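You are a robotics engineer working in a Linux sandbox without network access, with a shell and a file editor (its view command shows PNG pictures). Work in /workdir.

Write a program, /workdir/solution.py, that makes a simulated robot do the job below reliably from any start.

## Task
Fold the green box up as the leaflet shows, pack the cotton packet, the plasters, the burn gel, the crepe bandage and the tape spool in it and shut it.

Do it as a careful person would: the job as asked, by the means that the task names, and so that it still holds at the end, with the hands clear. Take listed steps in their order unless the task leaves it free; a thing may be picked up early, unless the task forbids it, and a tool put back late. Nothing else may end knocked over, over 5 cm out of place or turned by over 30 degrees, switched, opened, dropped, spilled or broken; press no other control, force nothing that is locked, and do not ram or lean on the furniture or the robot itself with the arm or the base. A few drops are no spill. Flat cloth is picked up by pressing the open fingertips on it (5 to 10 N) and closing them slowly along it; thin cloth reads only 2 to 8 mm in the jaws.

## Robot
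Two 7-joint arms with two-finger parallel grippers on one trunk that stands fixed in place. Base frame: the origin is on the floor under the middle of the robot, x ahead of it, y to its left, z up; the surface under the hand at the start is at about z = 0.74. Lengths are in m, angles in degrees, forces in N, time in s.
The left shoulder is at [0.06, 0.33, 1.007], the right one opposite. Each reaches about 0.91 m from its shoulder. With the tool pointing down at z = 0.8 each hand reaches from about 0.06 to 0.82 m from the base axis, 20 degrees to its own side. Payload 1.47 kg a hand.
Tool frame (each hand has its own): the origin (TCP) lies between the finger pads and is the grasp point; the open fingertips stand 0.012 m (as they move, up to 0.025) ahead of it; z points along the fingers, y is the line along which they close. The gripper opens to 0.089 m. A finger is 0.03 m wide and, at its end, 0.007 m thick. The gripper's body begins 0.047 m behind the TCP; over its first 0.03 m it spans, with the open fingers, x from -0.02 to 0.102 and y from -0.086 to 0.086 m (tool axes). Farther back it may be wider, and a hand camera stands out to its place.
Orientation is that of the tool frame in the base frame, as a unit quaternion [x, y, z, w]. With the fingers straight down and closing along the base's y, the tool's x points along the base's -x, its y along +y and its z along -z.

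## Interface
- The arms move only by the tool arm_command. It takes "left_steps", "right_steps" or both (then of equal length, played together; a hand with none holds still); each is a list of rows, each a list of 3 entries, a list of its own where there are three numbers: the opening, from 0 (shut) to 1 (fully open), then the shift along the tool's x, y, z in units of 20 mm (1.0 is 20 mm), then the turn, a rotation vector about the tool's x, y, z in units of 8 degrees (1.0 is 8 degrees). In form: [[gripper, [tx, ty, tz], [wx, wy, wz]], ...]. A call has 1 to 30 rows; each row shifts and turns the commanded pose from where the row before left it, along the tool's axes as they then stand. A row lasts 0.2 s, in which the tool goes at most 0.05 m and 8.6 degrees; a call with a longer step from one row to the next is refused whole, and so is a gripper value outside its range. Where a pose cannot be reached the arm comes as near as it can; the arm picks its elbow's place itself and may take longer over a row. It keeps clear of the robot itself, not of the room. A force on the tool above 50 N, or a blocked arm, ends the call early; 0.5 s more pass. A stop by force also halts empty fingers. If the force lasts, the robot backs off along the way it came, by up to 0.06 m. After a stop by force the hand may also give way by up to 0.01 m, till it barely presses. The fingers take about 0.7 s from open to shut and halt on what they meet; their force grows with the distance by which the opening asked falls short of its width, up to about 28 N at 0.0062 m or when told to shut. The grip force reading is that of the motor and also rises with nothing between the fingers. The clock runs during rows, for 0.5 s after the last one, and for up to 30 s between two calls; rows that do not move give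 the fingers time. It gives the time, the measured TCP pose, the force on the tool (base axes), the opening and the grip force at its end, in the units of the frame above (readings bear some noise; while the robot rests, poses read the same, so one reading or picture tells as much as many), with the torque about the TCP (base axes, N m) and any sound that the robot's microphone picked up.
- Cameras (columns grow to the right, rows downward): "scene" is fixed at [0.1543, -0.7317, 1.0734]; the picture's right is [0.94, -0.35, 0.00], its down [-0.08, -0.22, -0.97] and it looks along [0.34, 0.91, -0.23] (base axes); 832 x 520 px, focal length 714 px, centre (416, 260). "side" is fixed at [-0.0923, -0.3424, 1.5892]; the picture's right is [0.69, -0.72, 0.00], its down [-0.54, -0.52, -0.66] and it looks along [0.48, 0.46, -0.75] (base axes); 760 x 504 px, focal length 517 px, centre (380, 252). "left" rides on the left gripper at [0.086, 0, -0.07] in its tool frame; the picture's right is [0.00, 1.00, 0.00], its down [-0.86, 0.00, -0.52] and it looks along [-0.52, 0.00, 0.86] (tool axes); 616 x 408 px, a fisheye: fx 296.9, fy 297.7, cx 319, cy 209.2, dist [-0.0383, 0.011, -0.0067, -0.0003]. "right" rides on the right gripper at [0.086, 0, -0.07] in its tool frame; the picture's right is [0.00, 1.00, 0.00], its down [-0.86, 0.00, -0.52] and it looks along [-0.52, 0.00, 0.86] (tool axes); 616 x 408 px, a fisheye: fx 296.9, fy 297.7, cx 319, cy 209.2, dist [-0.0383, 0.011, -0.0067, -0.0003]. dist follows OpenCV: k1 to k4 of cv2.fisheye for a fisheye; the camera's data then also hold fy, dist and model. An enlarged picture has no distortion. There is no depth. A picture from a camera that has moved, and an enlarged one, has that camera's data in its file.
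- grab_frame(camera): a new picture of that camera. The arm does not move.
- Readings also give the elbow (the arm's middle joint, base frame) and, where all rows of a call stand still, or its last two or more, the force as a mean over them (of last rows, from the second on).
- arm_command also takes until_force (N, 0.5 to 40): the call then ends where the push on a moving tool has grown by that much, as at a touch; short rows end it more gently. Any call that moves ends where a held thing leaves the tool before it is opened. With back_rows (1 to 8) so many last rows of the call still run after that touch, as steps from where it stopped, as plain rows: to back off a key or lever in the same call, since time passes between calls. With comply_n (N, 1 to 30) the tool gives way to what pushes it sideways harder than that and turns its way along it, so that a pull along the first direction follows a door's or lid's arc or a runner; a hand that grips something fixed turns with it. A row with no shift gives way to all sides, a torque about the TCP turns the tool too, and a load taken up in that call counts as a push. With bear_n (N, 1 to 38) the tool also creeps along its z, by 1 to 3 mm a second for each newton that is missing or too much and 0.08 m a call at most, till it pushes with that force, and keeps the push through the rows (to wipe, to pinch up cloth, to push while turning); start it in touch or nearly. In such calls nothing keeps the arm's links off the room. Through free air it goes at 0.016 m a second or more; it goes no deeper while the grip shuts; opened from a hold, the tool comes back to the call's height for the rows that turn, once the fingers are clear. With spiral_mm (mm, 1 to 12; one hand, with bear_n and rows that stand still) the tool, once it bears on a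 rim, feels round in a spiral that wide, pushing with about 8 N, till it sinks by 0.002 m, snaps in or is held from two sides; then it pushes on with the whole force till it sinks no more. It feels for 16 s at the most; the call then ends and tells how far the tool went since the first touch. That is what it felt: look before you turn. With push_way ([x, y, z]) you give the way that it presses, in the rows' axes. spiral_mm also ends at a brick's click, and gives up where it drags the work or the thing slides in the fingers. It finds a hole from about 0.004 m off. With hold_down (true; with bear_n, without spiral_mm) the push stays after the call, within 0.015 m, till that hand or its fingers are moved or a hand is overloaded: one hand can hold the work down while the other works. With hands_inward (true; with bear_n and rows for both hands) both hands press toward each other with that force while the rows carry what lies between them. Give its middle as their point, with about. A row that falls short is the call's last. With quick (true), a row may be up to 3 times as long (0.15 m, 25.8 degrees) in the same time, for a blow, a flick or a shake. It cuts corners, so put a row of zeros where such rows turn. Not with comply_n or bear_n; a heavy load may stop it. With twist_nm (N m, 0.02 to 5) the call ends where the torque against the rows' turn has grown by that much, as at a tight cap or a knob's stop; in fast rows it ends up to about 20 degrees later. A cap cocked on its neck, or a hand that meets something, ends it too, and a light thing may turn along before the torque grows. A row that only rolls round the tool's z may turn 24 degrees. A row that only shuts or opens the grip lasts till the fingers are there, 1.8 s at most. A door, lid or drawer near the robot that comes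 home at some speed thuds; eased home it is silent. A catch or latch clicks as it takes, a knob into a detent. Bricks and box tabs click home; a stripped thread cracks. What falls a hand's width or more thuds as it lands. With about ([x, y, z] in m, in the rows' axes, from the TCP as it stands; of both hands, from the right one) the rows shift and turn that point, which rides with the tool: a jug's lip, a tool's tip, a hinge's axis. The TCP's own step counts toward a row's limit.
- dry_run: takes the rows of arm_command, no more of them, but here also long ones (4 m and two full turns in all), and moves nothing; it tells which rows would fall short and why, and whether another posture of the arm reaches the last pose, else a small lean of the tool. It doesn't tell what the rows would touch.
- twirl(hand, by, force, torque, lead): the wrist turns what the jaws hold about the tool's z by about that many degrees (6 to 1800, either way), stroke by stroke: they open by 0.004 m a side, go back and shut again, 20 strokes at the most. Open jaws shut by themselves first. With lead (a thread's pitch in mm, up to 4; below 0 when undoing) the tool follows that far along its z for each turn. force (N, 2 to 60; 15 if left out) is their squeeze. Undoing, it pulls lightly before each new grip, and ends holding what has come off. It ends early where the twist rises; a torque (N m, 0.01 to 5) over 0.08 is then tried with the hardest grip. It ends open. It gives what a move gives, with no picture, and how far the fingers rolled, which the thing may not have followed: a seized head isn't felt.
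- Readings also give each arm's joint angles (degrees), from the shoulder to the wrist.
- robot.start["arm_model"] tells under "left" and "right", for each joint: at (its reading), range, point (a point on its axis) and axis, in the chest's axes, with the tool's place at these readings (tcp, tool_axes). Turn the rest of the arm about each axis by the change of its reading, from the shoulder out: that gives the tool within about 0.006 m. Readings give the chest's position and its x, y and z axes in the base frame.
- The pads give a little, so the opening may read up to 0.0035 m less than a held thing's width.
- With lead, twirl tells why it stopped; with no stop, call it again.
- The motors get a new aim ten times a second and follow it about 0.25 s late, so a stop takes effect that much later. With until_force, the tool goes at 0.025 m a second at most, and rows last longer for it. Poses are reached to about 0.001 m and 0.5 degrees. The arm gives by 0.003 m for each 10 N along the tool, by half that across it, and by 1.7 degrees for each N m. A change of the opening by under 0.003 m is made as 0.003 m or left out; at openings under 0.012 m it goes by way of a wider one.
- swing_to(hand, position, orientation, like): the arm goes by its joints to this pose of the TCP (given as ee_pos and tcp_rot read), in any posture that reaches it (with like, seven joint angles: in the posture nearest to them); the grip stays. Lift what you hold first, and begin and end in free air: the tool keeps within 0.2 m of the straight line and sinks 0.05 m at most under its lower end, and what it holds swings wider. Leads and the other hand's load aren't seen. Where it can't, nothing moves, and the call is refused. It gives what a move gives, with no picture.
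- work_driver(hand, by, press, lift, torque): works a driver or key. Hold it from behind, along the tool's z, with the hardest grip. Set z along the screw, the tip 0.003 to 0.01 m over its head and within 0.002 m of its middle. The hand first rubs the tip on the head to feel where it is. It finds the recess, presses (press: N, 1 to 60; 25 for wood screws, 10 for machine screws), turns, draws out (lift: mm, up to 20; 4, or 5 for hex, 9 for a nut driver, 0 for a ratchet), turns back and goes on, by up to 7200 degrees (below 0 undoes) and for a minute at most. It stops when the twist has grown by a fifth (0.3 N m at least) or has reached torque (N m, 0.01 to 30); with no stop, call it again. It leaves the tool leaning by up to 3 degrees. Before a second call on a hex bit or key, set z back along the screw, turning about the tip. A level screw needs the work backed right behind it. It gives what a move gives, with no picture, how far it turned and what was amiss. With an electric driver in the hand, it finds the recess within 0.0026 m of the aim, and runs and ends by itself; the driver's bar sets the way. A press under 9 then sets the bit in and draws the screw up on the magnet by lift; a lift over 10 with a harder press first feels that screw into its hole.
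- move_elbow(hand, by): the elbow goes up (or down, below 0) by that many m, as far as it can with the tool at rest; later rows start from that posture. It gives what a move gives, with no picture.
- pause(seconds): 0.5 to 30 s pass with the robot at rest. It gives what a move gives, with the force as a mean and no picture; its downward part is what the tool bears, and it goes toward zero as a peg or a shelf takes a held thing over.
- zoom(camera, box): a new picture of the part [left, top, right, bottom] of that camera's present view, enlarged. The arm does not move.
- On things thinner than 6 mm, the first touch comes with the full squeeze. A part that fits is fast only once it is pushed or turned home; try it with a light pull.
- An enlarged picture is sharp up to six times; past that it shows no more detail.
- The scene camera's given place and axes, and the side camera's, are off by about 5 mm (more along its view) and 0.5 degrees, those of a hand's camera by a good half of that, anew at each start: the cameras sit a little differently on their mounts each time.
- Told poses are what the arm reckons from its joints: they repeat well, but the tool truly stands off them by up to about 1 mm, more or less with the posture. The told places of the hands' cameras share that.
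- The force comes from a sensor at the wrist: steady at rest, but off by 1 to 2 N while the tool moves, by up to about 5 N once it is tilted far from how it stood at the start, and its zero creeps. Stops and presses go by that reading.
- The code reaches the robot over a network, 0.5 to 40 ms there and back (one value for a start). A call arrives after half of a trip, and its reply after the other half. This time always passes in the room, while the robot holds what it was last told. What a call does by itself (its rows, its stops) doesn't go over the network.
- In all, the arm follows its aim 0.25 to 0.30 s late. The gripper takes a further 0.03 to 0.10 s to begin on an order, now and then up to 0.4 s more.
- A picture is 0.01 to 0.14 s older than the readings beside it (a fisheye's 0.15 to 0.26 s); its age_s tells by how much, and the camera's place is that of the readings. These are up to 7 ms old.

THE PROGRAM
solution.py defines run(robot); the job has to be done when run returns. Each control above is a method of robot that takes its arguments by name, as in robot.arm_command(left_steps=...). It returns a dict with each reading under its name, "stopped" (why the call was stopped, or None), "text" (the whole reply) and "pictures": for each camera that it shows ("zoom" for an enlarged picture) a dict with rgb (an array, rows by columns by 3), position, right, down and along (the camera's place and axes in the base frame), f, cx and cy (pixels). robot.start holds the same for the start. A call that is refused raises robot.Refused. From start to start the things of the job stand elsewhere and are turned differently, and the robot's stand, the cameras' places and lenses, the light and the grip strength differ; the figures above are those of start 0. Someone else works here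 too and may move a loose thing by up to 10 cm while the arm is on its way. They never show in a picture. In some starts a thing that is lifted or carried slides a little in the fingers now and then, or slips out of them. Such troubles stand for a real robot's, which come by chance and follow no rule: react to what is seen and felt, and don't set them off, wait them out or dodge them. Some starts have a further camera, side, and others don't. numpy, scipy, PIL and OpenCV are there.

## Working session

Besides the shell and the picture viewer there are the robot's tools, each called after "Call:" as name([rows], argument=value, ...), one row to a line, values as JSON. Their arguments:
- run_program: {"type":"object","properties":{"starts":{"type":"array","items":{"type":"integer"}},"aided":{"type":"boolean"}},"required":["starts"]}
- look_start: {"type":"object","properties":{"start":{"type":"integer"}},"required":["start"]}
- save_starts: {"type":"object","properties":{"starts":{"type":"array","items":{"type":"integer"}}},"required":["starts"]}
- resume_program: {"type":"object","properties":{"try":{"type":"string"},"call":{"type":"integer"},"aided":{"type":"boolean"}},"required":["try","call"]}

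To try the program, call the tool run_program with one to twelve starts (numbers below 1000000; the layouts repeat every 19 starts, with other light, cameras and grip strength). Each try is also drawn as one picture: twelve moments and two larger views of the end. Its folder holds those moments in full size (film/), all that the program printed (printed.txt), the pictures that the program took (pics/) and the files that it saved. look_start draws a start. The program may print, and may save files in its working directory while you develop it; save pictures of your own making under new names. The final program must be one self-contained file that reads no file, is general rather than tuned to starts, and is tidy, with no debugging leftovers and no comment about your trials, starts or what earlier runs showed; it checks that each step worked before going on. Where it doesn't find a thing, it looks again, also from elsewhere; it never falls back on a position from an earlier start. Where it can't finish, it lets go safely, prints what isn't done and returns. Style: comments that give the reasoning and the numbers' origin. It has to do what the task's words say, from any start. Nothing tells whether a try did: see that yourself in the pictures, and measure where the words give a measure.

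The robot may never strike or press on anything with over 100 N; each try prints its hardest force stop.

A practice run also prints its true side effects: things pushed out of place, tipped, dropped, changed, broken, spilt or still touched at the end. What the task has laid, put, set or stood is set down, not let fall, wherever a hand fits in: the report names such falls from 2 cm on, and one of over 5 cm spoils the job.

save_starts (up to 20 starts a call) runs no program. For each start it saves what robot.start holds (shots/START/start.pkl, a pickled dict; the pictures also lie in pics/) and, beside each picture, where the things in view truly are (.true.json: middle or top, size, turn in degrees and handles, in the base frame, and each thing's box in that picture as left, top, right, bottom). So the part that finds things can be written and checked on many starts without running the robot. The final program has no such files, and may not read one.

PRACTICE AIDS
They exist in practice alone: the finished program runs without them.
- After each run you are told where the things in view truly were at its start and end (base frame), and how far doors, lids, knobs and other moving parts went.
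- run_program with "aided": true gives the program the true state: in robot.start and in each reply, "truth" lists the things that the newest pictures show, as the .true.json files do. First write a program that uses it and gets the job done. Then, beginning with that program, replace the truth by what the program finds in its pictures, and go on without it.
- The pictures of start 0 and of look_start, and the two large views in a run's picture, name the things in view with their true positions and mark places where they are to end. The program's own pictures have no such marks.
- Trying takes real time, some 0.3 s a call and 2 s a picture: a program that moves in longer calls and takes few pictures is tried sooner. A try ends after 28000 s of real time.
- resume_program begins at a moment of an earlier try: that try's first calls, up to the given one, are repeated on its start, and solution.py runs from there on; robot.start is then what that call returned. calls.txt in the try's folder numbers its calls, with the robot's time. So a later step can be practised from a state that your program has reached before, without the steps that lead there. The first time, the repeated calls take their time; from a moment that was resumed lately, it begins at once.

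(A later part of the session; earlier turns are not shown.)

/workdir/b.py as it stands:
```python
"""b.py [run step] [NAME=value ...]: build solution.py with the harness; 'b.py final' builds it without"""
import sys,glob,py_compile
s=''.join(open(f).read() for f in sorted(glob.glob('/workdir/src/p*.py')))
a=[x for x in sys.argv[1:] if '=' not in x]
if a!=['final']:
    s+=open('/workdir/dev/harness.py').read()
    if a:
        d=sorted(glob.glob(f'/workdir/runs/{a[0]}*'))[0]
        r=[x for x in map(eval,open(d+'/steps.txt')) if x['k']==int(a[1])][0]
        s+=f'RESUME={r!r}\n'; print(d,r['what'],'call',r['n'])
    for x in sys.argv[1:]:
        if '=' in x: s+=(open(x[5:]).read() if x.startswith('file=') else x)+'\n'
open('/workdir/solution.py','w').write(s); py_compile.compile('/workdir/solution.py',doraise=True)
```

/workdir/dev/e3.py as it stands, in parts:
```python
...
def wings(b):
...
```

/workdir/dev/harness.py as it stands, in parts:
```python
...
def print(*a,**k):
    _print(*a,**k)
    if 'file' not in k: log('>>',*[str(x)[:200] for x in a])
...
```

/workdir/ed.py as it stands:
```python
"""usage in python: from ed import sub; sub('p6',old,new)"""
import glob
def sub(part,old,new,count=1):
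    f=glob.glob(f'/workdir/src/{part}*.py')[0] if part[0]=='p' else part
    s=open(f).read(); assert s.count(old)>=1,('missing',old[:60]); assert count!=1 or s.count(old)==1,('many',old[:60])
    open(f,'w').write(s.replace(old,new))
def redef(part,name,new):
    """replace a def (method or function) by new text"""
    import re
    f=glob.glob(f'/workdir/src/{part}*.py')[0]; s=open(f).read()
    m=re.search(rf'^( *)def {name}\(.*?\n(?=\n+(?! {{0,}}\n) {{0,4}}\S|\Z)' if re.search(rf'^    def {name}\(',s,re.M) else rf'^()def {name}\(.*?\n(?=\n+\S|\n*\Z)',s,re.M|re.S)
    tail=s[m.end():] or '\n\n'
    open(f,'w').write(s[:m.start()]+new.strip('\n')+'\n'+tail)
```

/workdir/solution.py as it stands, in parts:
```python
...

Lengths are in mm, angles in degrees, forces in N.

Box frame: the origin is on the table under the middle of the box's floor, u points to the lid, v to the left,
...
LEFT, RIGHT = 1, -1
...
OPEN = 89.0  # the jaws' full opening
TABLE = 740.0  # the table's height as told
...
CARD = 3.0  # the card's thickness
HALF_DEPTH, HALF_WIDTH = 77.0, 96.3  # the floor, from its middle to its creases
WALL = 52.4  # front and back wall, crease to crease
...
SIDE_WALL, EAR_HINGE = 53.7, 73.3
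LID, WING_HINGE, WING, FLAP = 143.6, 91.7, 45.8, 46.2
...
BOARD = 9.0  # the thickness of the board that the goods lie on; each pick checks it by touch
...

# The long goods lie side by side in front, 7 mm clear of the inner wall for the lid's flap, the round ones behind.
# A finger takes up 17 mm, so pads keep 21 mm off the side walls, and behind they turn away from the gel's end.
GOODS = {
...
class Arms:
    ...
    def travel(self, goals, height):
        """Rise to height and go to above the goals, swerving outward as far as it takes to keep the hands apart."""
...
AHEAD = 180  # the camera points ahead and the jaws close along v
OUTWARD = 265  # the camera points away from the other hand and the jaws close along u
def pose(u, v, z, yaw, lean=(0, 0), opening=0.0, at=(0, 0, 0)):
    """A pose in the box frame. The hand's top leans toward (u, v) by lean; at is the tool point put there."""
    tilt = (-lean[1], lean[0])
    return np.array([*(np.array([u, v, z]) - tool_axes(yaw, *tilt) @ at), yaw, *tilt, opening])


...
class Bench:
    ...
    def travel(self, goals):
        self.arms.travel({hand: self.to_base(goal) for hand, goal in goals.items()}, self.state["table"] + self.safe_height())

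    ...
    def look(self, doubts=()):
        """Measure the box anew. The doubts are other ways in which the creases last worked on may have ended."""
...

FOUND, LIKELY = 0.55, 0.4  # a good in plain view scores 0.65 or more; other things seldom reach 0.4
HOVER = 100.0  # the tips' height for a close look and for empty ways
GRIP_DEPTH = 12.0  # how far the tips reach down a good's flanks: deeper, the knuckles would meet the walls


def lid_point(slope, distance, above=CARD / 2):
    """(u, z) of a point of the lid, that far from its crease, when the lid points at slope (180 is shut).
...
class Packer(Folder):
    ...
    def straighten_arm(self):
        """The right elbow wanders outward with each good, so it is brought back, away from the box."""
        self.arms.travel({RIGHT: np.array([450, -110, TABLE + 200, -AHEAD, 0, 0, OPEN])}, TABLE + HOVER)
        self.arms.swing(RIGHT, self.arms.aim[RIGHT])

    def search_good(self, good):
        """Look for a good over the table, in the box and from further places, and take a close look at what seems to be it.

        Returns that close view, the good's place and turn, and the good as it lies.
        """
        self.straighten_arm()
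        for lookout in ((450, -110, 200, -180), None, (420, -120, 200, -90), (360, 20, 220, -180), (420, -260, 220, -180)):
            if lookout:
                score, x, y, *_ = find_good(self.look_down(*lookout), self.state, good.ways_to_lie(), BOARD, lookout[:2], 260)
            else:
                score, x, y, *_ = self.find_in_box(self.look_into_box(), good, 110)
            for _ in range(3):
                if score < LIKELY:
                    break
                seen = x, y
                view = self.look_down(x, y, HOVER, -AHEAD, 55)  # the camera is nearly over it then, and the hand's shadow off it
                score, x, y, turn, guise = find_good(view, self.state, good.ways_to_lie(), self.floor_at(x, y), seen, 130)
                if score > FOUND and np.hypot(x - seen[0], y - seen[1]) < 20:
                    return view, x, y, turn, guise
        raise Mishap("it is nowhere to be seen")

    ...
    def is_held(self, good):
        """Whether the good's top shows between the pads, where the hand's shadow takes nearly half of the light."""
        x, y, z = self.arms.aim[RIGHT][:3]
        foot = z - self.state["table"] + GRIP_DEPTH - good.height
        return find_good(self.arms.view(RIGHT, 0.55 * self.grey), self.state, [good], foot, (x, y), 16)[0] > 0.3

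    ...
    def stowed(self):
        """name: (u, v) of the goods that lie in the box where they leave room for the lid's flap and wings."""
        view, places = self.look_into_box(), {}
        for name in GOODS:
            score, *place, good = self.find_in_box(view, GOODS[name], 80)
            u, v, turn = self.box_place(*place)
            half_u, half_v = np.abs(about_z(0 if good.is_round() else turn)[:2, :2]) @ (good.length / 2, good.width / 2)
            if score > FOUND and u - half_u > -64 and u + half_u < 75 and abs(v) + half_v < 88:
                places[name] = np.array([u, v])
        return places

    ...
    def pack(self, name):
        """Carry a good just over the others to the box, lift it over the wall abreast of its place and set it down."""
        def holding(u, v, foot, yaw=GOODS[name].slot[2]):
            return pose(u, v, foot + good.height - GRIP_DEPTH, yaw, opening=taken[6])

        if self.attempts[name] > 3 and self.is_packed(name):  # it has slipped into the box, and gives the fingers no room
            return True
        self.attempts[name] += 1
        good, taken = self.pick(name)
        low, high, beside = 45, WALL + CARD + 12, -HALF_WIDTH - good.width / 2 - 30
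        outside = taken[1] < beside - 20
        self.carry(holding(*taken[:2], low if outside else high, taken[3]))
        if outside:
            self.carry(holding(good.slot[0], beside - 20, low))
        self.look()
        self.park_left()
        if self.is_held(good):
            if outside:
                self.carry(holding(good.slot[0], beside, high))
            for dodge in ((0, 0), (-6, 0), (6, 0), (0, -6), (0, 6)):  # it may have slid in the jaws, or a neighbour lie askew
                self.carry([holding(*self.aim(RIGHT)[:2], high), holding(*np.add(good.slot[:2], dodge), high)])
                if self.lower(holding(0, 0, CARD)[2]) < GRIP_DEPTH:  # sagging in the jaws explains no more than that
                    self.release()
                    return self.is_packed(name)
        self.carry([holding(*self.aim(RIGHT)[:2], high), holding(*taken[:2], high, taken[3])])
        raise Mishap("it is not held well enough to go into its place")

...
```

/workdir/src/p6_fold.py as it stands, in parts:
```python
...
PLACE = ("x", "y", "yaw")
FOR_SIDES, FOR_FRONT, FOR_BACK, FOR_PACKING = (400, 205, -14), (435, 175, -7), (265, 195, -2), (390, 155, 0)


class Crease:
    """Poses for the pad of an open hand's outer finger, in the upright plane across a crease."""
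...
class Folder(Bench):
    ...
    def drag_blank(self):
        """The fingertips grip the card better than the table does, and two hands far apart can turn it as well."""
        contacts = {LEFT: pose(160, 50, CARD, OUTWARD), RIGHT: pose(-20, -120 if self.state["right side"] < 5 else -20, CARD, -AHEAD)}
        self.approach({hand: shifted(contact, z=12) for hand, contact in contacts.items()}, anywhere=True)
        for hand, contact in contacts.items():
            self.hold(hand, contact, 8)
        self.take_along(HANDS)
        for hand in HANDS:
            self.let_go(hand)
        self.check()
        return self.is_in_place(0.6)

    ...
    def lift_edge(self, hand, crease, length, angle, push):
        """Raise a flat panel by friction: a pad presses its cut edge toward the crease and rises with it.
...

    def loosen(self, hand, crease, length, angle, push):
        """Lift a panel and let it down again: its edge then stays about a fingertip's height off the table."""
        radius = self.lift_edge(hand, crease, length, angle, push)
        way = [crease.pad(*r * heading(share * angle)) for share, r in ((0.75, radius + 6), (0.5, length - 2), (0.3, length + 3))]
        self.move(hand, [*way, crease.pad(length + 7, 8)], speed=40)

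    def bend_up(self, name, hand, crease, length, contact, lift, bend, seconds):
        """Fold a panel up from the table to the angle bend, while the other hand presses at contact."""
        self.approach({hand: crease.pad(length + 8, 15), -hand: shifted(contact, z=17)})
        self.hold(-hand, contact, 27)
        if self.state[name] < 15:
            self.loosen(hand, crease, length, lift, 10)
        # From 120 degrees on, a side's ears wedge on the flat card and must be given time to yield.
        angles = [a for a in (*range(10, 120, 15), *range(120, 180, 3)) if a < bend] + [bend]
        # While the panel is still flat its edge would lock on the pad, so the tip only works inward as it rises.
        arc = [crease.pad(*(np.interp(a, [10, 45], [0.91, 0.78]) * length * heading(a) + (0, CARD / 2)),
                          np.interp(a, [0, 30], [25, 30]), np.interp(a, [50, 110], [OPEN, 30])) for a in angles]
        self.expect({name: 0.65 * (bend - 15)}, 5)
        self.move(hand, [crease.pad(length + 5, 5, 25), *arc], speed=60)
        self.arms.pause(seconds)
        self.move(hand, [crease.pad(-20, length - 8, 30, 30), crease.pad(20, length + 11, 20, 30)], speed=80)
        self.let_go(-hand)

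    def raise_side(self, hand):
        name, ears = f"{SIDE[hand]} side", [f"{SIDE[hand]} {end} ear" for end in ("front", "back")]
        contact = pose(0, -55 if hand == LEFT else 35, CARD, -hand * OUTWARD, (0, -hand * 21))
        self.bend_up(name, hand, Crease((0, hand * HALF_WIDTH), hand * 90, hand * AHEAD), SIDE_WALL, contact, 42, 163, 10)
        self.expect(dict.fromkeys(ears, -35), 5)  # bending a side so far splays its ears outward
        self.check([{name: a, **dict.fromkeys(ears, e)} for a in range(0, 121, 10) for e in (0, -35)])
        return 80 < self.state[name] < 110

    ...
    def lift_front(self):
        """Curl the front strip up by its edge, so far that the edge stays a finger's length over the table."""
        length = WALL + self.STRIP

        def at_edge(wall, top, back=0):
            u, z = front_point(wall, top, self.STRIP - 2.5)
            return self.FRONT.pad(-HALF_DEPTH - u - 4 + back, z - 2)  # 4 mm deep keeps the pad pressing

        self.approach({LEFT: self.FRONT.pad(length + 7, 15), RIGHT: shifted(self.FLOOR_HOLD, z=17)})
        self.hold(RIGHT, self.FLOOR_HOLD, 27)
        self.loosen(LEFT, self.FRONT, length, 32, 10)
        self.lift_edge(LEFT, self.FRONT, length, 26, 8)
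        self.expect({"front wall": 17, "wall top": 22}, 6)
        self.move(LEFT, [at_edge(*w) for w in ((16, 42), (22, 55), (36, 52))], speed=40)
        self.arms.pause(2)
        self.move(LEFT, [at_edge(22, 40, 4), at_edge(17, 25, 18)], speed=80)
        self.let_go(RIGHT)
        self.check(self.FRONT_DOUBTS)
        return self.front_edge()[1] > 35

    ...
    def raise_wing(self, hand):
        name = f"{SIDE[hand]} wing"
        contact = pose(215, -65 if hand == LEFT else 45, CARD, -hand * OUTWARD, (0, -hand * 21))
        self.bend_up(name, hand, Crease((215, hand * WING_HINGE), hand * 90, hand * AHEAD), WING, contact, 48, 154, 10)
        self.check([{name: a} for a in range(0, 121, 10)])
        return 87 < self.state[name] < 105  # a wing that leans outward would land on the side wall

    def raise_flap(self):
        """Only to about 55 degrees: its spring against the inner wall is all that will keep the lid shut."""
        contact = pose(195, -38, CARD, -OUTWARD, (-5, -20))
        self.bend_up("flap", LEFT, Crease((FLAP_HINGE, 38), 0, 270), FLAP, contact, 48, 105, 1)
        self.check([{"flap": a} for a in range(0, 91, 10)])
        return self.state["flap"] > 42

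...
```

```bash
cd /workdir; python3 - <<'E'
from ed import *
sub('p1','''Lengths are in mm, angles in degrees, forces in N.
''','''A model of the box, with an angle for each crease, is fitted to the hand cameras' pictures before and after each
step. That tells where to reach and whether the step worked; a step that did not is done again. One hand pins the
card while the other folds, in the leaflet's order. The right hand then packs the goods and the left shuts the lid.

Lengths are in mm, angles in degrees, forces in N.
''')
s=open('src/p6_fold.py').read()
import re
s,n=re.subn(r'(self\.hold\([^\n]*), 27\)',r'\1, PIN)',s); print(n)
s,n=re.subn(r'(self\.swing_ear\([^\n]*), 27\)',r'\1, PIN)',s); print(n)
open('src/p6_fold.py','w').write(s)
sub('p6','''(265, 195, -2), (390, 155, 0)
''','''(265, 195, -2), (390, 155, 0)
EDGE_PUSH = 10  # the push on a cut edge at which a pad's friction overcomes a fresh crease
PIN = 27  # the force with which the other hand pins the card, so that it does not slide under that push
''')
sub('p6','self.loosen(hand, crease, length, lift, 10)','self.loosen(hand, crease, length, lift)')
sub('p6','self.loosen(LEFT, self.FRONT, length, 32, 10)','self.loosen(LEFT, self.FRONT, length, 32)')
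sub('p6','def loosen(self, hand, crease, length, angle, push):','def loosen(self, hand, crease, length, angle):')
sub('p6','radius = self.lift_edge(hand, crease, length, angle, push)','radius = self.lift_edge(hand, crease, length, angle, EDGE_PUSH)')
sub('p6','self.lift_edge(LEFT, self.FRONT, length, 26, 8)','self.lift_edge(LEFT, self.FRONT, length, 26, 0.8 * EDGE_PUSH)  # loosened, the creases take less')
sub('p6','''        self.bend_up(name, hand, Crease((0, hand * HALF_WIDTH), hand * 90, hand * AHEAD), SIDE_WALL, contact, 42, 163, 10)
''','''        crease = Crease((0, hand * HALF_WIDTH), hand * 90, hand * AHEAD)
        self.bend_up(name, hand, crease, SIDE_WALL, contact, lift=42, bend=163, seconds=10)
''')
sub('p6','''        self.bend_up(name, hand, Crease((215, hand * WING_HINGE), hand * 90, hand * AHEAD), WING, contact, 48, 154, 10)
''','''        crease = Crease((215, hand * WING_HINGE), hand * 90, hand * AHEAD)  # abreast of the wing's straight edge
        self.bend_up(name, hand, crease, WING, contact, lift=48, bend=154, seconds=10)
''')
sub('p6','FLAP, contact, 48, 105, 1)','FLAP, contact, lift=48, bend=105, seconds=1)')
sub('p6','''"""Fold a panel up from the table to the angle bend, while the other hand presses at contact."""''',
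 '''"""Lift a panel off the table by the angle lift, then fold it to the angle bend and hold it there.

        The other hand pins the card at contact, leaning outward so that the two grippers' bodies stay apart.
        """''')
sub('p6','''        contacts = {LEFT: pose(160, 50, CARD, OUTWARD), RIGHT: pose(-20, -120 if self.state["right side"] < 5 else -20, CARD, -AHEAD)}''',
'''        contacts = {LEFT: pose(160, 50, CARD, OUTWARD),
                    RIGHT: pose(-20, -120 if self.state["right side"] < 5 else -20, CARD, -AHEAD)}''')
sub('p7','FOUND, LIKELY = 0.55, 0.4  # a good in plain view scores 0.65 or more; other things seldom reach 0.4',
 '''# A perfect match scores 1 and a plain patch of the good's colour 0.3; from a little over that it earns a closer look.
FOUND, LIKELY = 0.55, 0.4''')
sub('p7','''GRIP_DEPTH = 12.0  # how far the tips reach down a good's flanks: deeper, the knuckles would meet the walls
''','''GRIP_DEPTH = 12.0  # how far the tips reach down a good's flanks: deeper, the knuckles would meet the walls
# (x, y, height, yaw) of the right hand, from which its camera covers its side of the table; None stands for the box.
LOOKOUTS = ((450, -110, 200, -180), None, (420, -120, 200, -90), (360, 20, 220, -180), (420, -260, 220, -180))
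''')
sub('p7','for lookout in ((450, -110, 200, -180), None, (420, -120, 200, -90), (360, 20, 220, -180), (420, -260, 220, -180)):','for lookout in LOOKOUTS:')
sub('p7','''        self.arms.travel({RIGHT: np.array([450, -110, TABLE + 200, -AHEAD, 0, 0, OPEN])}, TABLE + HOVER)
''','''        x, y, height, yaw = LOOKOUTS[0]
        self.arms.travel({RIGHT: np.array([x, y, TABLE + height, yaw, 0, 0, OPEN])}, TABLE + HOVER)
''')
sub('p7','''"""Whether the good's top shows between the pads, where the hand's shadow takes nearly half of the light."""''',
'''"""Whether the good's top shows between the pads, which hide its rim and take nearly half of the light."""''')
sub('p7','''"""name: (u, v) of the goods that lie in the box where they leave room for the lid's flap and wings."""''',
'''"""name: (u, v) of the goods in the box that keep two cards' thickness off the walls, for the flap and the wings."""''')
sub('p7','''        low, high, beside = 45, WALL + CARD + 12, -HALF_WIDTH - good.width / 2 - 30
''','''        low, high = BOARD + 36, WALL + CARD + 12  # its foot passes about 12 mm over the other goods, and over the wall
        beside = -HALF_WIDTH - good.width / 2 - 30  # where a knuckle still clears the wall
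''')
sub('p3','''# The long goods lie side by side in front, 7 mm clear of the inner wall for the lid's flap, the round ones behind.
''','''# The goods' own sizes and print, and a layout that fits them all on the box's floor.
# The long goods lie side by side in front, 7 mm clear of the inner wall for the lid's flap, the round ones behind.
''')
s=open('b.py').read()
s=s.replace("open('/workdir/solution.py','w').write(s)","open('/workdir/solution.py','w').write(s.rstrip()+'\\n')")
open('b.py','w').write(s)
E
python3 b.py final; awk 'length>128 {print FILENAME": "FNR": "length}' solution.py; wc solution.py; python3 - <<'E'
import ast,builtins,re
src=open('/workdir/solution.py').read(); t=ast.parse(src)
defs=[n.name for n in ast.walk(t) if isinstance(n,(ast.FunctionDef,ast.ClassDef))]+[x.id for n in t.body if isinstance(n,ast.Assign) for x in ast.walk(n.targets[0]) if isinstance(x,ast.Name)]
print('unused',[d for d in defs if len(re.findall(r'\b'+d+r'\b',src))<2])
stored={n.id for n in ast.walk(t) if isinstance(n,ast.Name) and isinstance(n.ctx,ast.Store)}|{a.arg for n in ast.walk(t) if isinstance(n,ast.arguments) for a in n.args+n.kwonlyargs+[x for x in (n.vararg,n.kwarg) if x]}|set(defs)|set(dir(builtins))|{'re','suppress','NamedTuple','cv2','np','Rotation'}
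print('undefined',{n.id for n in ast.walk(t) if isinstance(n,ast.Name)}-stored)
E
cp -r src dev/src_bak_115; cp solution.py dev/final_115.py
```

```text
5
2
solution.py: 433: 130
solution.py: 682: 135
solution.py: 755: 129
solution.py: 917: 130
solution.py: 1215: 129
solution.py: 1253: 131
solution.py: 1413: 130
 1444 10046 78239 solution.py
unused ['run']
undefined {'reason', 'mishap'}
```

Call:
run_program(starts=[1001,1002,1003,1004,1005,1006])

```text
start 1001: the program ran to its end; ended at 830 s after 569 calls; force stops 0; side effects: none; picture: runs/115_start1001/film.png
truly, at the start (base frame, m): green box middle [0.394, 0.187, 0.741], turned -97.0 degrees; cotton packet middle [0.522, -0.061, 0.761], turned -83.0 degrees; green box inside top [0.396, 0.187, 0.743], turned -97.0 degrees; plasters middle [0.439, -0.15, 0.759], turned -97.0 degrees; burn gel middle [0.331, -0.101, 0.76], turned -87.0 degrees; crepe bandage middle [0.521, -0.157, 0.761], turned -91.0 degrees; tape spool middle [0.425, -0.052, 0.758], turned -91.0 degrees; goods board middle [0.429, -0.102, 0.744], turned -91.0 degrees; green box right back ear middle [0.48, 0.052, 0.741], turned to 0.0 degrees (shut 90.0, open 0.0); green box right side middle [0.379, 0.065, 0.741], turned to 0.0 degrees (shut 90.0, open 0.0); green box left side middle [0.41, 0.309, 0.741], turned to 0.0 degrees (shut 90.0, open 0.0); green box back wall middle [0.497, 0.174, 0.741], turned to -0.0 degrees (shut 90.0, open 0.0); green box right lid wing middle [0.583, 0.05, 0.741], turned to 0.0 degrees (shut 90.0, open 0.0); green box front wall middle [0.292, 0.2, 0.741], turned to -0.0 degrees (shut 90.0, open 0.0); green box left back ear middle [0.511, 0.296, 0.741], turned to 0.0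 degrees (shut 90.0, open 0.0); green box left front ear middle [0.308, 0.322, 0.741], turned to -0.0 degrees (shut 90.0, open 0.0)
truly, at the end (base frame, m): green box middle [0.394, 0.156, 0.741], turned -91.0 degrees; cotton packet middle [0.373, 0.209, 0.755], turned 0.0 degrees; green box inside top [0.395, 0.156, 0.743], turned -91.0 degrees; plasters middle [0.368, 0.093, 0.753], turned -1.0 degrees; burn gel middle [0.381, 0.15, 0.754], turned 10.0 degrees; crepe bandage middle [0.442, 0.206, 0.755], turned 11.0 degrees; tape spool middle [0.437, 0.108, 0.752], turned -21.0 degrees; green box left lid wing middle [0.399, 0.248, 0.774], turned to 89.5 degrees (shut 90.0, open 0.0); green box right lid wing middle [0.396, 0.063, 0.774], turned to 88.6 degrees (shut 90.0, open 0.0); goods board middle [0.429, -0.102, 0.744], turned -91.0 degrees; green box left side middle [0.395, 0.252, 0.768], turned to 91.3 degrees (shut 90.0, open 0.0); green box left back ear middle [0.468, 0.222, 0.767], turned to 89.5 degrees (shut 90.0, open 0.0); green box right side middle [0.392, 0.06, 0.768], turned to 90.6 degrees (shut 90.0, open 0.0); green box right back ear middle [0.466, 0.088, 0.768], turned to 89.5 degrees (shut 90.0, open 0.0); green box lid middle [0.401, 0.156, 0.794], turned to 92.5 degrees (shut 90.0, open 0.0); green box back wall middle [0.471, 0.155, 0.768], turned to 87.6 degrees (shut 90.0, open 0.0)
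truly, parts that move: green box right back ear turns from 90 (shut) to 0 (open) degrees: 0 at the start, -65.9 to 167.4 on the way, 89.5 at the end; green box right side turns from 90 (shut) to 0 (open) degrees: 0 at the start, 0 to 157 on the way, 90.6 at the end; green box left side turns from 90 (shut) to 0 (open) degrees: 0 at the start, 0 to 157.6 on the way, 91.3 at the end; green box back wall turns from 90 (shut) to 0 (open) degrees: -0 at the start, -0.1 to 87.6 on the way, 87.6 at the end; green box right lid wing turns from 90 (shut) to 0 (open) degrees: 0 at the start, 0 to 150.2 on the way, 88.6 at the end; green box front wall turns from 90 (shut) to 0 (open) degrees: -0 at the start, -0 to 90.6 on the way, 89.5 at the end; green box left back ear turns from 90 (shut) to 0 (open) degrees: 0 at the start, -68 to 165.8 on the way, 89.5 at the end; green box left front ear turns from 90 (shut) to 0 (open) degrees: -0 at the start, -68.1 to 162.8 on the way, 89.6 at the end
The box is folded, packed and shut.

start 1002: the program ran to its end; ended at 841 s after 591 calls; force stops 0; side effects: none; picture: runs/115_start1002/film.png
truly, at the start (base frame, m): green box middle [0.445, 0.154, 0.741], turned -110.0 degrees; cotton packet middle [0.513, -0.055, 0.761], turned -75.0 degrees; green box inside top [0.446, 0.153, 0.743], turned -110.0 degrees; plasters middle [0.442, -0.154, 0.759], turned -89.0 degrees; burn gel middle [0.329, -0.12, 0.76], turned -79.0 degrees; crepe bandage middle [0.524, -0.151, 0.761], turned -83.0 degrees; tape spool middle [0.416, -0.059, 0.758], turned -83.0 degrees; green box right side middle [0.403, 0.038, 0.741], turned to -0.0 degrees (shut 90.0, open 0.0); green box back wall middle [0.542,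 0.119, 0.741], turned to 0.0 degrees (shut 90.0, open 0.0); green box right back ear middle [0.5, 0.004, 0.741], turned to -0.0 degrees (shut 90.0, open 0.0); green box front wall middle [0.348, 0.189, 0.741], turned to -0.0 degrees (shut 90.0, open 0.0); goods board middle [0.427, -0.108, 0.744], turned -83.0 degrees; green box right front ear middle [0.307, 0.073, 0.741], turned to 0.0 degrees (shut 90.0, open 0.0); green box wall top middle [0.319, 0.199, 0.741], turned to -0.0 degrees (shut 90.0, open 0.0); green box left side middle [0.486, 0.27, 0.741], turned to -0.0 degrees (shut 90.0, open 0.0); green box left back ear middle [0.583, 0.235, 0.741], turned to 0.0 degrees (shut 90.0, open 0.0)
truly, at the end (base frame, m): green box middle [0.393, 0.157, 0.741], turned -90.0 degrees; cotton packet middle [0.372, 0.21, 0.755], turned 1.0 degrees; green box inside top [0.395, 0.157, 0.743], turned -90.0 degrees; plasters middle [0.368, 0.093, 0.753], turned -1.0 degrees; burn gel middle [0.381, 0.151, 0.754], turned 10.0 degrees; crepe bandage middle [0.438, 0.203, 0.755], turned 19.0 degrees; tape spool middle [0.434, 0.11, 0.752], turned -13.0 degrees; green box left lid wing middle [0.398, 0.248, 0.774], turned to 90.2 degrees (shut 90.0, open 0.0); green box right lid wing middle [0.397, 0.065, 0.774], turned to 90.4 degrees (shut 90.0, open 0.0); green box left side middle [0.394, 0.252, 0.768], turned to 91.3 degrees (shut 90.0, open 0.0); goods board middle [0.426, -0.107, 0.744], turned -83.0 degrees; green box left back ear middle [0.467, 0.223, 0.767], turned to 89.5 degrees (shut 90.0, open 0.0); green box right side middle [0.393, 0.06, 0.768], turned to 90.8 degrees (shut 90.0, open 0.0); green box right back ear middle [0.467, 0.089, 0.768], turned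 to 89.5 degrees (shut 90.0, open 0.0); green box lid middle [0.4, 0.156, 0.794], turned to 92.9 degrees (shut 90.0, open 0.0); green box back wall middle [0.471, 0.156, 0.768], turned to 87.6 degrees (shut 90.0, open 0.0)
truly, parts that move: green box right side turns from 90 (shut) to 0 (open) degrees: -0 at the start, -0 to 157.6 on the way, 90.8 at the end; green box back wall turns from 90 (shut) to 0 (open) degrees: 0 at the start, -0.1 to 87.6 on the way, 87.6 at the end; green box right back ear turns from 90 (shut) to 0 (open) degrees: -0 at the start, -67.9 to 168.5 on the way, 89.5 at the end; green box front wall turns from 90 (shut) to 0 (open) degrees: -0 at the start, -0 to 90.6 on the way, 89.5 at the end; green box right front ear turns from 90 (shut) to 0 (open) degrees: 0 at the start, -68 to 164.3 on the way, 89.6 at the end; green box wall top turns from 90 (shut) to 0 (open) degrees: -0 at the start, -0 to 97.7 on the way, 92.3 at the end; green box left side turns from 90 (shut) to 0 (open) degrees: -0 at the start, -0 to 157.6 on the way, 91.3 at the end; green box left back ear turns from 90 (shut) to 0 (open) degrees: 0 at the start, -68 to 164.9 on the way, 89.5 at the end
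Not right yet: bringing the blank into reach.
The box is folded, packed and shut.

start 1003: the program ran to its end; ended at 895 s after 609 calls; force stops 0; side effects: none; picture: runs/115_start1003/film.png
truly, at the start (base frame, m): green box middle [0.367, 0.153, 0.741], turned -87.0 degrees; cotton packet middle [0.504, -0.051, 0.761], turned -73.0 degrees; green box inside top [0.368, 0.153, 0.743], turned -87.0 degrees; plasters middle [0.437, -0.152, 0.759], turned -87.0 degrees; burn gel middle [0.323, -0.121, 0.76], turned -77.0 degrees; crepe bandage middle [0.519, -0.146, 0.761], turned -81.0 degrees; tape spool middle [0.407, -0.058, 0.758], turned -81.0 degrees; green box back wall middle [0.47, 0.159, 0.741], turned to -0.0 degrees (shut 90.0, open 0.0); green box left back ear middle [0.462, 0.282, 0.741], turned to 0.0 degrees (shut 90.0, open 0.0); green box left side middle [0.359, 0.276, 0.741], turned to 0.0 degrees (shut 90.0, open 0.0); green box lid middle [0.568, 0.165, 0.741], turned to 0.0 degrees (shut 90.0, open 0.0); green box right back ear middle [0.477, 0.037, 0.741], turned to 0.0 degrees (shut 90.0, open 0.0); green box front wall middle [0.264, 0.147, 0.741], turned to -0.0 degrees (shut 90.0, open 0.0); green box right side middle [0.374, 0.03, 0.741], turned to 0.0 degrees (shut 90.0, open 0.0); green box left lid wing middle [0.564, 0.278, 0.741], turned to 0.0 degrees (shut 90.0, open 0.0); goods board middle [0.42, -0.106, 0.744], turned -81.0 degrees
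truly, at the end (base frame, m): green box middle [0.392, 0.156, 0.741], turned -90.0 degrees; cotton packet middle [0.371, 0.21, 0.755], turned 1.0 degrees; green box inside top [0.394, 0.156, 0.743], turned -90.0 degrees; plasters middle [0.368, 0.094, 0.753], turned 0.0 degrees; burn gel middle [0.381, 0.15, 0.754], turned 10.0 degrees; crepe bandage middle [0.437, 0.205, 0.755], turned 21.0 degrees; tape spool middle [0.436, 0.108, 0.752], turned -11.0 degrees; green box left lid wing middle [0.396, 0.248, 0.774], turned to 90.3 degrees (shut 90.0, open 0.0); green box right lid wing middle [0.396, 0.064, 0.774], turned to 88.9 degrees (shut 90.0, open 0.0); green box left side middle [0.392, 0.252, 0.768], turned to 91.3 degrees (shut 90.0, open 0.0); green box left back ear middle [0.466, 0.223, 0.767], turned to 89.5 degrees (shut 90.0, open 0.0); goods board middle [0.42, -0.106, 0.744], turned -81.0 degrees; green box right side middle [0.392, 0.06, 0.768], turned to 90.7 degrees (shut 90.0, open 0.0); green box right back ear middle [0.466, 0.09, 0.768], turned to 89.5 degrees (shut 90.0, open 0.0); green box lid middle [0.399, 0.156, 0.794], turned to 92.4 degrees (shut 90.0, open 0.0); green box back wall middle [0.47, 0.157, 0.768], turned to 87.6 degrees (shut 90.0, open 0.0)
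truly, parts that move: green box back wall turns from 90 (shut) to 0 (open) degrees: -0 at the start, -0.2 to 87.6 on the way, 87.6 at the end; green box left back ear turns from 90 (shut) to 0 (open) degrees: 0 at the start, -68 to 164.5 on the way, 89.5 at the end; green box left side turns from 90 (shut) to 0 (open) degrees: 0 at the start, 0 to 157.6 on the way, 91.3 at the end; green box lid turns from 90 (shut) to 0 (open) degrees: 0 at the start, -0.4 to 92.4 on the way, 92.4 at the end; green box right back ear turns from 90 (shut) to 0 (open) degrees: 0 at the start, -63.6 to 167.3 on the way, 89.5 at the end; green box front wall turns from 90 (shut) to 0 (open) degrees: -0 at the start, -0 to 90.6 on the way, 89.5 at the end; green box right side turns from 90 (shut) to 0 (open) degrees: 0 at the start, 0 to 156.3 on the way, 90.7 at the end; green box left lid wing turns from 90 (shut) to 0 (open) degrees: 0 at the start, 0 to 153.6 on the way, 90.3 at the end
Trouble with packing the cotton packet: it slipped out of the fingers
Trouble with packing the crepe bandage: it slipped out of the fingers
The box is folded, packed and shut.

start 1004: the program ran to its end; ended at 266 s after 223 calls; force stops 0; side effects: none; picture: runs/115_start1004/film.png
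truly, at the start (base frame, m): green box middle [0.388, 0.188, 0.741], turned -118.0 degrees; cotton packet middle [0.485, -0.068, 0.761], turned -78.0 degrees; green box inside top [0.39, 0.187, 0.743], turned -118.0 degrees; plasters middle [0.409, -0.163, 0.759], turned -92.0 degrees; burn gel middle [0.298, -0.122, 0.76], turned -82.0 degrees; crepe bandage middle [0.491, -0.164, 0.761], turned -86.0 degrees; tape spool middle [0.387, -0.067, 0.758], turned -86.0 degrees; green box back wall middle [0.479, 0.139, 0.741], turned to -0.0 degrees (shut 90.0, open 0.0); green box left back ear middle [0.536, 0.248, 0.741], turned to 0.0 degrees (shut 90.0, open 0.0); green box left side middle [0.446, 0.297, 0.741], turned to -0.0 degrees (shut 90.0, open 0.0); goods board middle [0.396, -0.116, 0.744], turned -86.0 degrees; green box lid middle [0.566, 0.093, 0.741], turned to -0.0 degrees (shut 90.0, open 0.0); green box left lid wing middle [0.621, 0.191, 0.741], turned to 0.0 degrees (shut 90.0, open 0.0); green box front wall middle [0.297, 0.236, 0.741], turned to -0.0 degrees (shut 90.0, open 0.0); green box right back ear middle [0.421, 0.031, 0.741], turned to 0.0 degrees (shut 90.0, open 0.0); green box right side middle [0.33, 0.079, 0.741], turned to 0.0 degrees (shut 90.0, open 0.0)
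truly, at the end (base frame, m): green box middle [0.44, 0.173, 0.742], turned -100.0 degrees; cotton packet middle [0.485, -0.068, 0.761], turned -78.0 degrees; green box inside top [0.442, 0.172, 0.743], turned -100.0 degrees; plasters middle [0.409, -0.163, 0.759], turned -92.0 degrees; burn gel middle [0.298, -0.122, 0.76], turned -82.0 degrees; crepe bandage middle [0.491, -0.164, 0.761], turned -86.0 degrees; tape spool middle [0.387, -0.067, 0.758], turned -86.0 degrees; green box left side middle [0.456, 0.267, 0.768], turned to 91.9 degrees (shut 90.0, open 0.0); green box left front ear middle [0.378, 0.25, 0.767], turned to 88.6 degrees (shut 90.0, open 0.0); green box right side middle [0.424, 0.076, 0.768], turned to 86.3 degrees (shut 90.0, open 0.0); green box left back ear middle [0.554, 0.268, 0.769], turned to -36.6 degrees (shut 90.0, open 0.0); green box right back ear middle [0.523, 0.054, 0.768], turned to -9.9 degrees (shut 90.0, open 0.0); goods board middle [0.396, -0.116, 0.744], turned -86.0 degrees; green box right front ear middle [0.355, 0.117, 0.77], turned to 87.6 degrees (shut 90.0, open 0.0); green box front wall middle [0.338, 0.19, 0.741], turned to 0.0 degrees (shut 90.0, open 0.0); green box wall top middle [0.309, 0.195, 0.742], turned to 0.0 degrees (shut 90.0, open 0.0)
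truly, parts that move: green box back wall turns from 90 (shut) to 0 (open) degrees: -0 at the start, -0 to -0 on the way, -0 at the end; green box left back ear turns from 90 (shut) to 0 (open) degrees: 0 at the start, -67.6 to 0 on the way, -36.6 at the end; green box left side turns from 90 (shut) to 0 (open) degrees: -0 at the start, -0 to 157.6 on the way, 91.9 at the end; green box lid turns from 90 (shut) to 0 (open) degrees: -0 at the start, -0 to -0 on the way, -0 at the end; green box left lid wing turns from 90 (shut) to 0 (open) degrees: 0 at the start, 0 to 0 on the way, 0 at the end; green box front wall turns from 90 (shut) to 0 (open) degrees: -0 at the start, -0 to 0.1 on the way, 0 at the end; green box right back ear turns from 90 (shut) to 0 (open) degrees: 0 at the start, -23.8 to 0 on the way, -9.9 at the end; green box right side turns from 90 (shut) to 0 (open) degrees: 0 at the start, 0 to 144.8 on the way, 86.3 at the end
Not right yet: squaring the sides.
Not right yet: squaring the sides.
Not right yet: squaring the sides.
Not right yet: squaring the sides.
Not right yet: squaring the sides.
Not right yet: squaring the sides.
Not right yet: squaring the sides.
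Not right yet: squaring the sides.
Stopped: squaring the sides failed. Not done: squaring the sides; lifting the front strip; creasing the front wall; locking the inner wall; bringing the back into reach; folding in the left back ear; folding in the right back ear; folding the back wall; raising the left wing; raising the right wing; creasing the flap; setting the tray down; packing the cotton packet; packing the plasters; making room for the burn gel; packing the burn gel; packing the crepe bandage; packing the tape spool; checking the packed goods; shutting the lid.

start 1005: the program ran to its end; ended at 836 s after 566 calls; force stops 0; side effects: none; picture: runs/115_start1005/film.png
truly, at the start (base frame, m): green box middle [0.406, 0.213, 0.741], turned -92.0 degrees; cotton packet middle [0.473, -0.077, 0.761], turned -86.0 degrees; green box inside top [0.408, 0.213, 0.743], turned -92.0 degrees; plasters middle [0.385, -0.161, 0.759], turned -100.0 degrees; burn gel middle [0.28, -0.105, 0.76], turned -90.0 degrees; crepe bandage middle [0.466, -0.173, 0.761], turned -94.0 degrees; tape spool middle [0.377, -0.062, 0.758], turned -94.0 degrees; green box right side middle [0.402, 0.09, 0.741], turned to 0.0 degrees (shut 90.0, open 0.0); green box back wall middle [0.509, 0.21, 0.741], turned to -0.0 degrees (shut 90.0, open 0.0); green box right back ear middle [0.504, 0.087, 0.741], turned to 0.0 degrees (shut 90.0, open 0.0); green box front wall middle [0.303, 0.217, 0.741], turned to -0.0 degrees (shut 90.0, open 0.0); green box right front ear middle [0.299, 0.094, 0.741], turned to -0.0 degrees (shut 90.0, open 0.0); green box wall top middle [0.273, 0.218, 0.741], turned to -0.0 degrees (shut 90.0, open 0.0); green box left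 side middle [0.41, 0.336, 0.741], turned to 0.0 degrees (shut 90.0, open 0.0); green box lid middle [0.607, 0.206, 0.741], turned to 0.0 degrees (shut 90.0, open 0.0); goods board middle [0.378, -0.112, 0.744], turned -94.0 degrees
truly, at the end (base frame, m): green box middle [0.393, 0.156, 0.741], turned -91.0 degrees; cotton packet middle [0.372, 0.21, 0.755], turned 0.0 degrees; green box inside top [0.394, 0.156, 0.743], turned -91.0 degrees; plasters middle [0.368, 0.094, 0.753], turned -1.0 degrees; burn gel middle [0.382, 0.149, 0.754], turned 9.0 degrees; crepe bandage middle [0.44, 0.205, 0.755], turned 7.0 degrees; tape spool middle [0.435, 0.108, 0.752], turned -25.0 degrees; green box left lid wing middle [0.398, 0.248, 0.772], turned to 89.5 degrees (shut 90.0, open 0.0); green box left side middle [0.393, 0.252, 0.768], turned to 91.3 degrees (shut 90.0, open 0.0); green box right lid wing middle [0.396, 0.064, 0.772], turned to 90.3 degrees (shut 90.0, open 0.0); green box left back ear middle [0.467, 0.222, 0.767], turned to 89.5 degrees (shut 90.0, open 0.0); green box right side middle [0.392, 0.06, 0.768], turned to 90.6 degrees (shut 90.0, open 0.0); green box right back ear middle [0.465, 0.088, 0.768], turned to 89.5 degrees (shut 90.0, open 0.0); goods board middle [0.378, -0.112, 0.744], turned -94.0 degrees; green box lid middle [0.4, 0.156, 0.793], turned to 93.7 degrees (shut 90.0, open 0.0); green box back wall middle [0.47, 0.155, 0.768], turned to 87.7 degrees (shut 90.0, open 0.0)
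truly, parts that move: green box right side turns from 90 (shut) to 0 (open) degrees: 0 at the start, 0 to 156.7 on the way, 90.6 at the end; green box back wall turns from 90 (shut) to 0 (open) degrees: -0 at the start, -0.1 to 87.7 on the way, 87.7 at the end; green box right back ear turns from 90 (shut) to 0 (open) degrees: 0 at the start, -64.8 to 167.4 on the way, 89.5 at the end; green box front wall turns from 90 (shut) to 0 (open) degrees: -0 at the start, -0 to 90.6 on the way, 89.5 at the end; green box right front ear turns from 90 (shut) to 0 (open) degrees: -0 at the start, -64.8 to 163.7 on the way, 89.6 at the end; green box wall top turns from 90 (shut) to 0 (open) degrees: -0 at the start, -0 to 97.7 on the way, 93.4 at the end; green box left side turns from 90 (shut) to 0 (open) degrees: 0 at the start, 0 to 157.7 on the way, 91.3 at the end; green box lid turns from 90 (shut) to 0 (open) degrees: 0 at the start, -0.4 to 93.7 on the way, 93.7 at the end
The box is folded, packed and shut.

start 1006: the program ran to its end; ended at 895 s after 615 calls; force stops 0; side effects: none; picture: runs/115_start1006/film.png
truly, at the start (base frame, m): green box middle [0.443, 0.185, 0.741], turned -101.0 degrees; cotton packet middle [0.452, -0.088, 0.761], turned -78.0 degrees; green box inside top [0.444, 0.184, 0.743], turned -101.0 degrees; plasters middle [0.378, -0.184, 0.759], turned -92.0 degrees; burn gel middle [0.266, -0.145, 0.76], turned -82.0 degrees; crepe bandage middle [0.46, -0.184, 0.761], turned -86.0 degrees; tape spool middle [0.355, -0.088, 0.758], turned -86.0 degrees; goods board middle [0.364, -0.137, 0.744], turned -86.0 degrees; green box right back ear middle [0.52, 0.045, 0.741], turned to 0.0 degrees (shut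 90.0, open 0.0); green box back wall middle [0.544, 0.165, 0.741], turned to -0.0 degrees (shut 90.0, open 0.0); green box right side middle [0.42, 0.064, 0.741], turned to 0.0 degrees (shut 90.0, open 0.0); green box right lid wing middle [0.623, 0.036, 0.741], turned to 0.0 degrees (shut 90.0, open 0.0); green box lid middle [0.64, 0.147, 0.741], turned to 0.0 degrees (shut 90.0, open 0.0); green box right front ear middle [0.319, 0.083, 0.741], turned to -0.0 degrees (shut 90.0, open 0.0); green box front wall middle [0.341, 0.204, 0.741], turned to -0.0 degrees (shut 90.0, open 0.0); green box left back ear middle [0.566, 0.286, 0.741], turned to 0.0 degrees (shut 90.0, open 0.0)
truly, at the end (base frame, m): green box middle [0.393, 0.156, 0.741], turned -90.0 degrees; cotton packet middle [0.373, 0.209, 0.755], turned 0.0 degrees; green box inside top [0.395, 0.156, 0.743], turned -90.0 degrees; plasters middle [0.372, 0.092, 0.753], turned 0.0 degrees; burn gel middle [0.383, 0.151, 0.754], turned 10.0 degrees; crepe bandage middle [0.44, 0.206, 0.755], turned 16.0 degrees; tape spool middle [0.436, 0.108, 0.752], turned -16.0 degrees; green box left lid wing middle [0.397, 0.248, 0.774], turned to 89.6 degrees (shut 90.0, open 0.0); green box right lid wing middle [0.397, 0.063, 0.774], turned to 89.2 degrees (shut 90.0, open 0.0); green box left side middle [0.394, 0.252, 0.768], turned to 91.3 degrees (shut 90.0, open 0.0); green box right side middle [0.393, 0.06, 0.768], turned to 90.8 degrees (shut 90.0, open 0.0); green box left back ear middle [0.467, 0.222, 0.767], turned to 89.5 degrees (shut 90.0, open 0.0); green box right back ear middle [0.466, 0.089, 0.768], turned to 89.5 degrees (shut 90.0, open 0.0); goods board middle [0.364, -0.137, 0.744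], turned -86.0 degrees; green box lid middle [0.4, 0.156, 0.794], turned to 92.5 degrees (shut 90.0, open 0.0); green box back wall middle [0.471, 0.155, 0.768], turned to 87.6 degrees (shut 90.0, open 0.0)
truly, parts that move: green box right back ear turns from 90 (shut) to 0 (open) degrees: 0 at the start, -68.6 to 166.4 on the way, 89.5 at the end; green box back wall turns from 90 (shut) to 0 (open) degrees: -0 at the start, -0 to 87.6 on the way, 87.6 at the end; green box right side turns from 90 (shut) to 0 (open) degrees: 0 at the start, 0 to 157.9 on the way, 90.8 at the end; green box right lid wing turns from 90 (shut) to 0 (open) degrees: 0 at the start, 0 to 152.2 on the way, 89.2 at the end; green box lid turns from 90 (shut) to 0 (open) degrees: 0 at the start, -0.4 to 92.5 on the way, 92.5 at the end; green box right front ear turns from 90 (shut) to 0 (open) degrees: -0 at the start, -68.6 to 164.5 on the way, 89.6 at the end; green box front wall turns from 90 (shut) to 0 (open) degrees: -0 at the start, -0 to 90.6 on the way, 89.5 at the end; green box left back ear turns from 90 (shut) to 0 (open) degrees: 0 at the start, -59.4 to 164.5 on the way, 89.5 at the end
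Trouble with packing the plasters: it is no longer where it was
Trouble with packing the plasters: the fingers found no room beside it
The box is folded, packed and shut.
```

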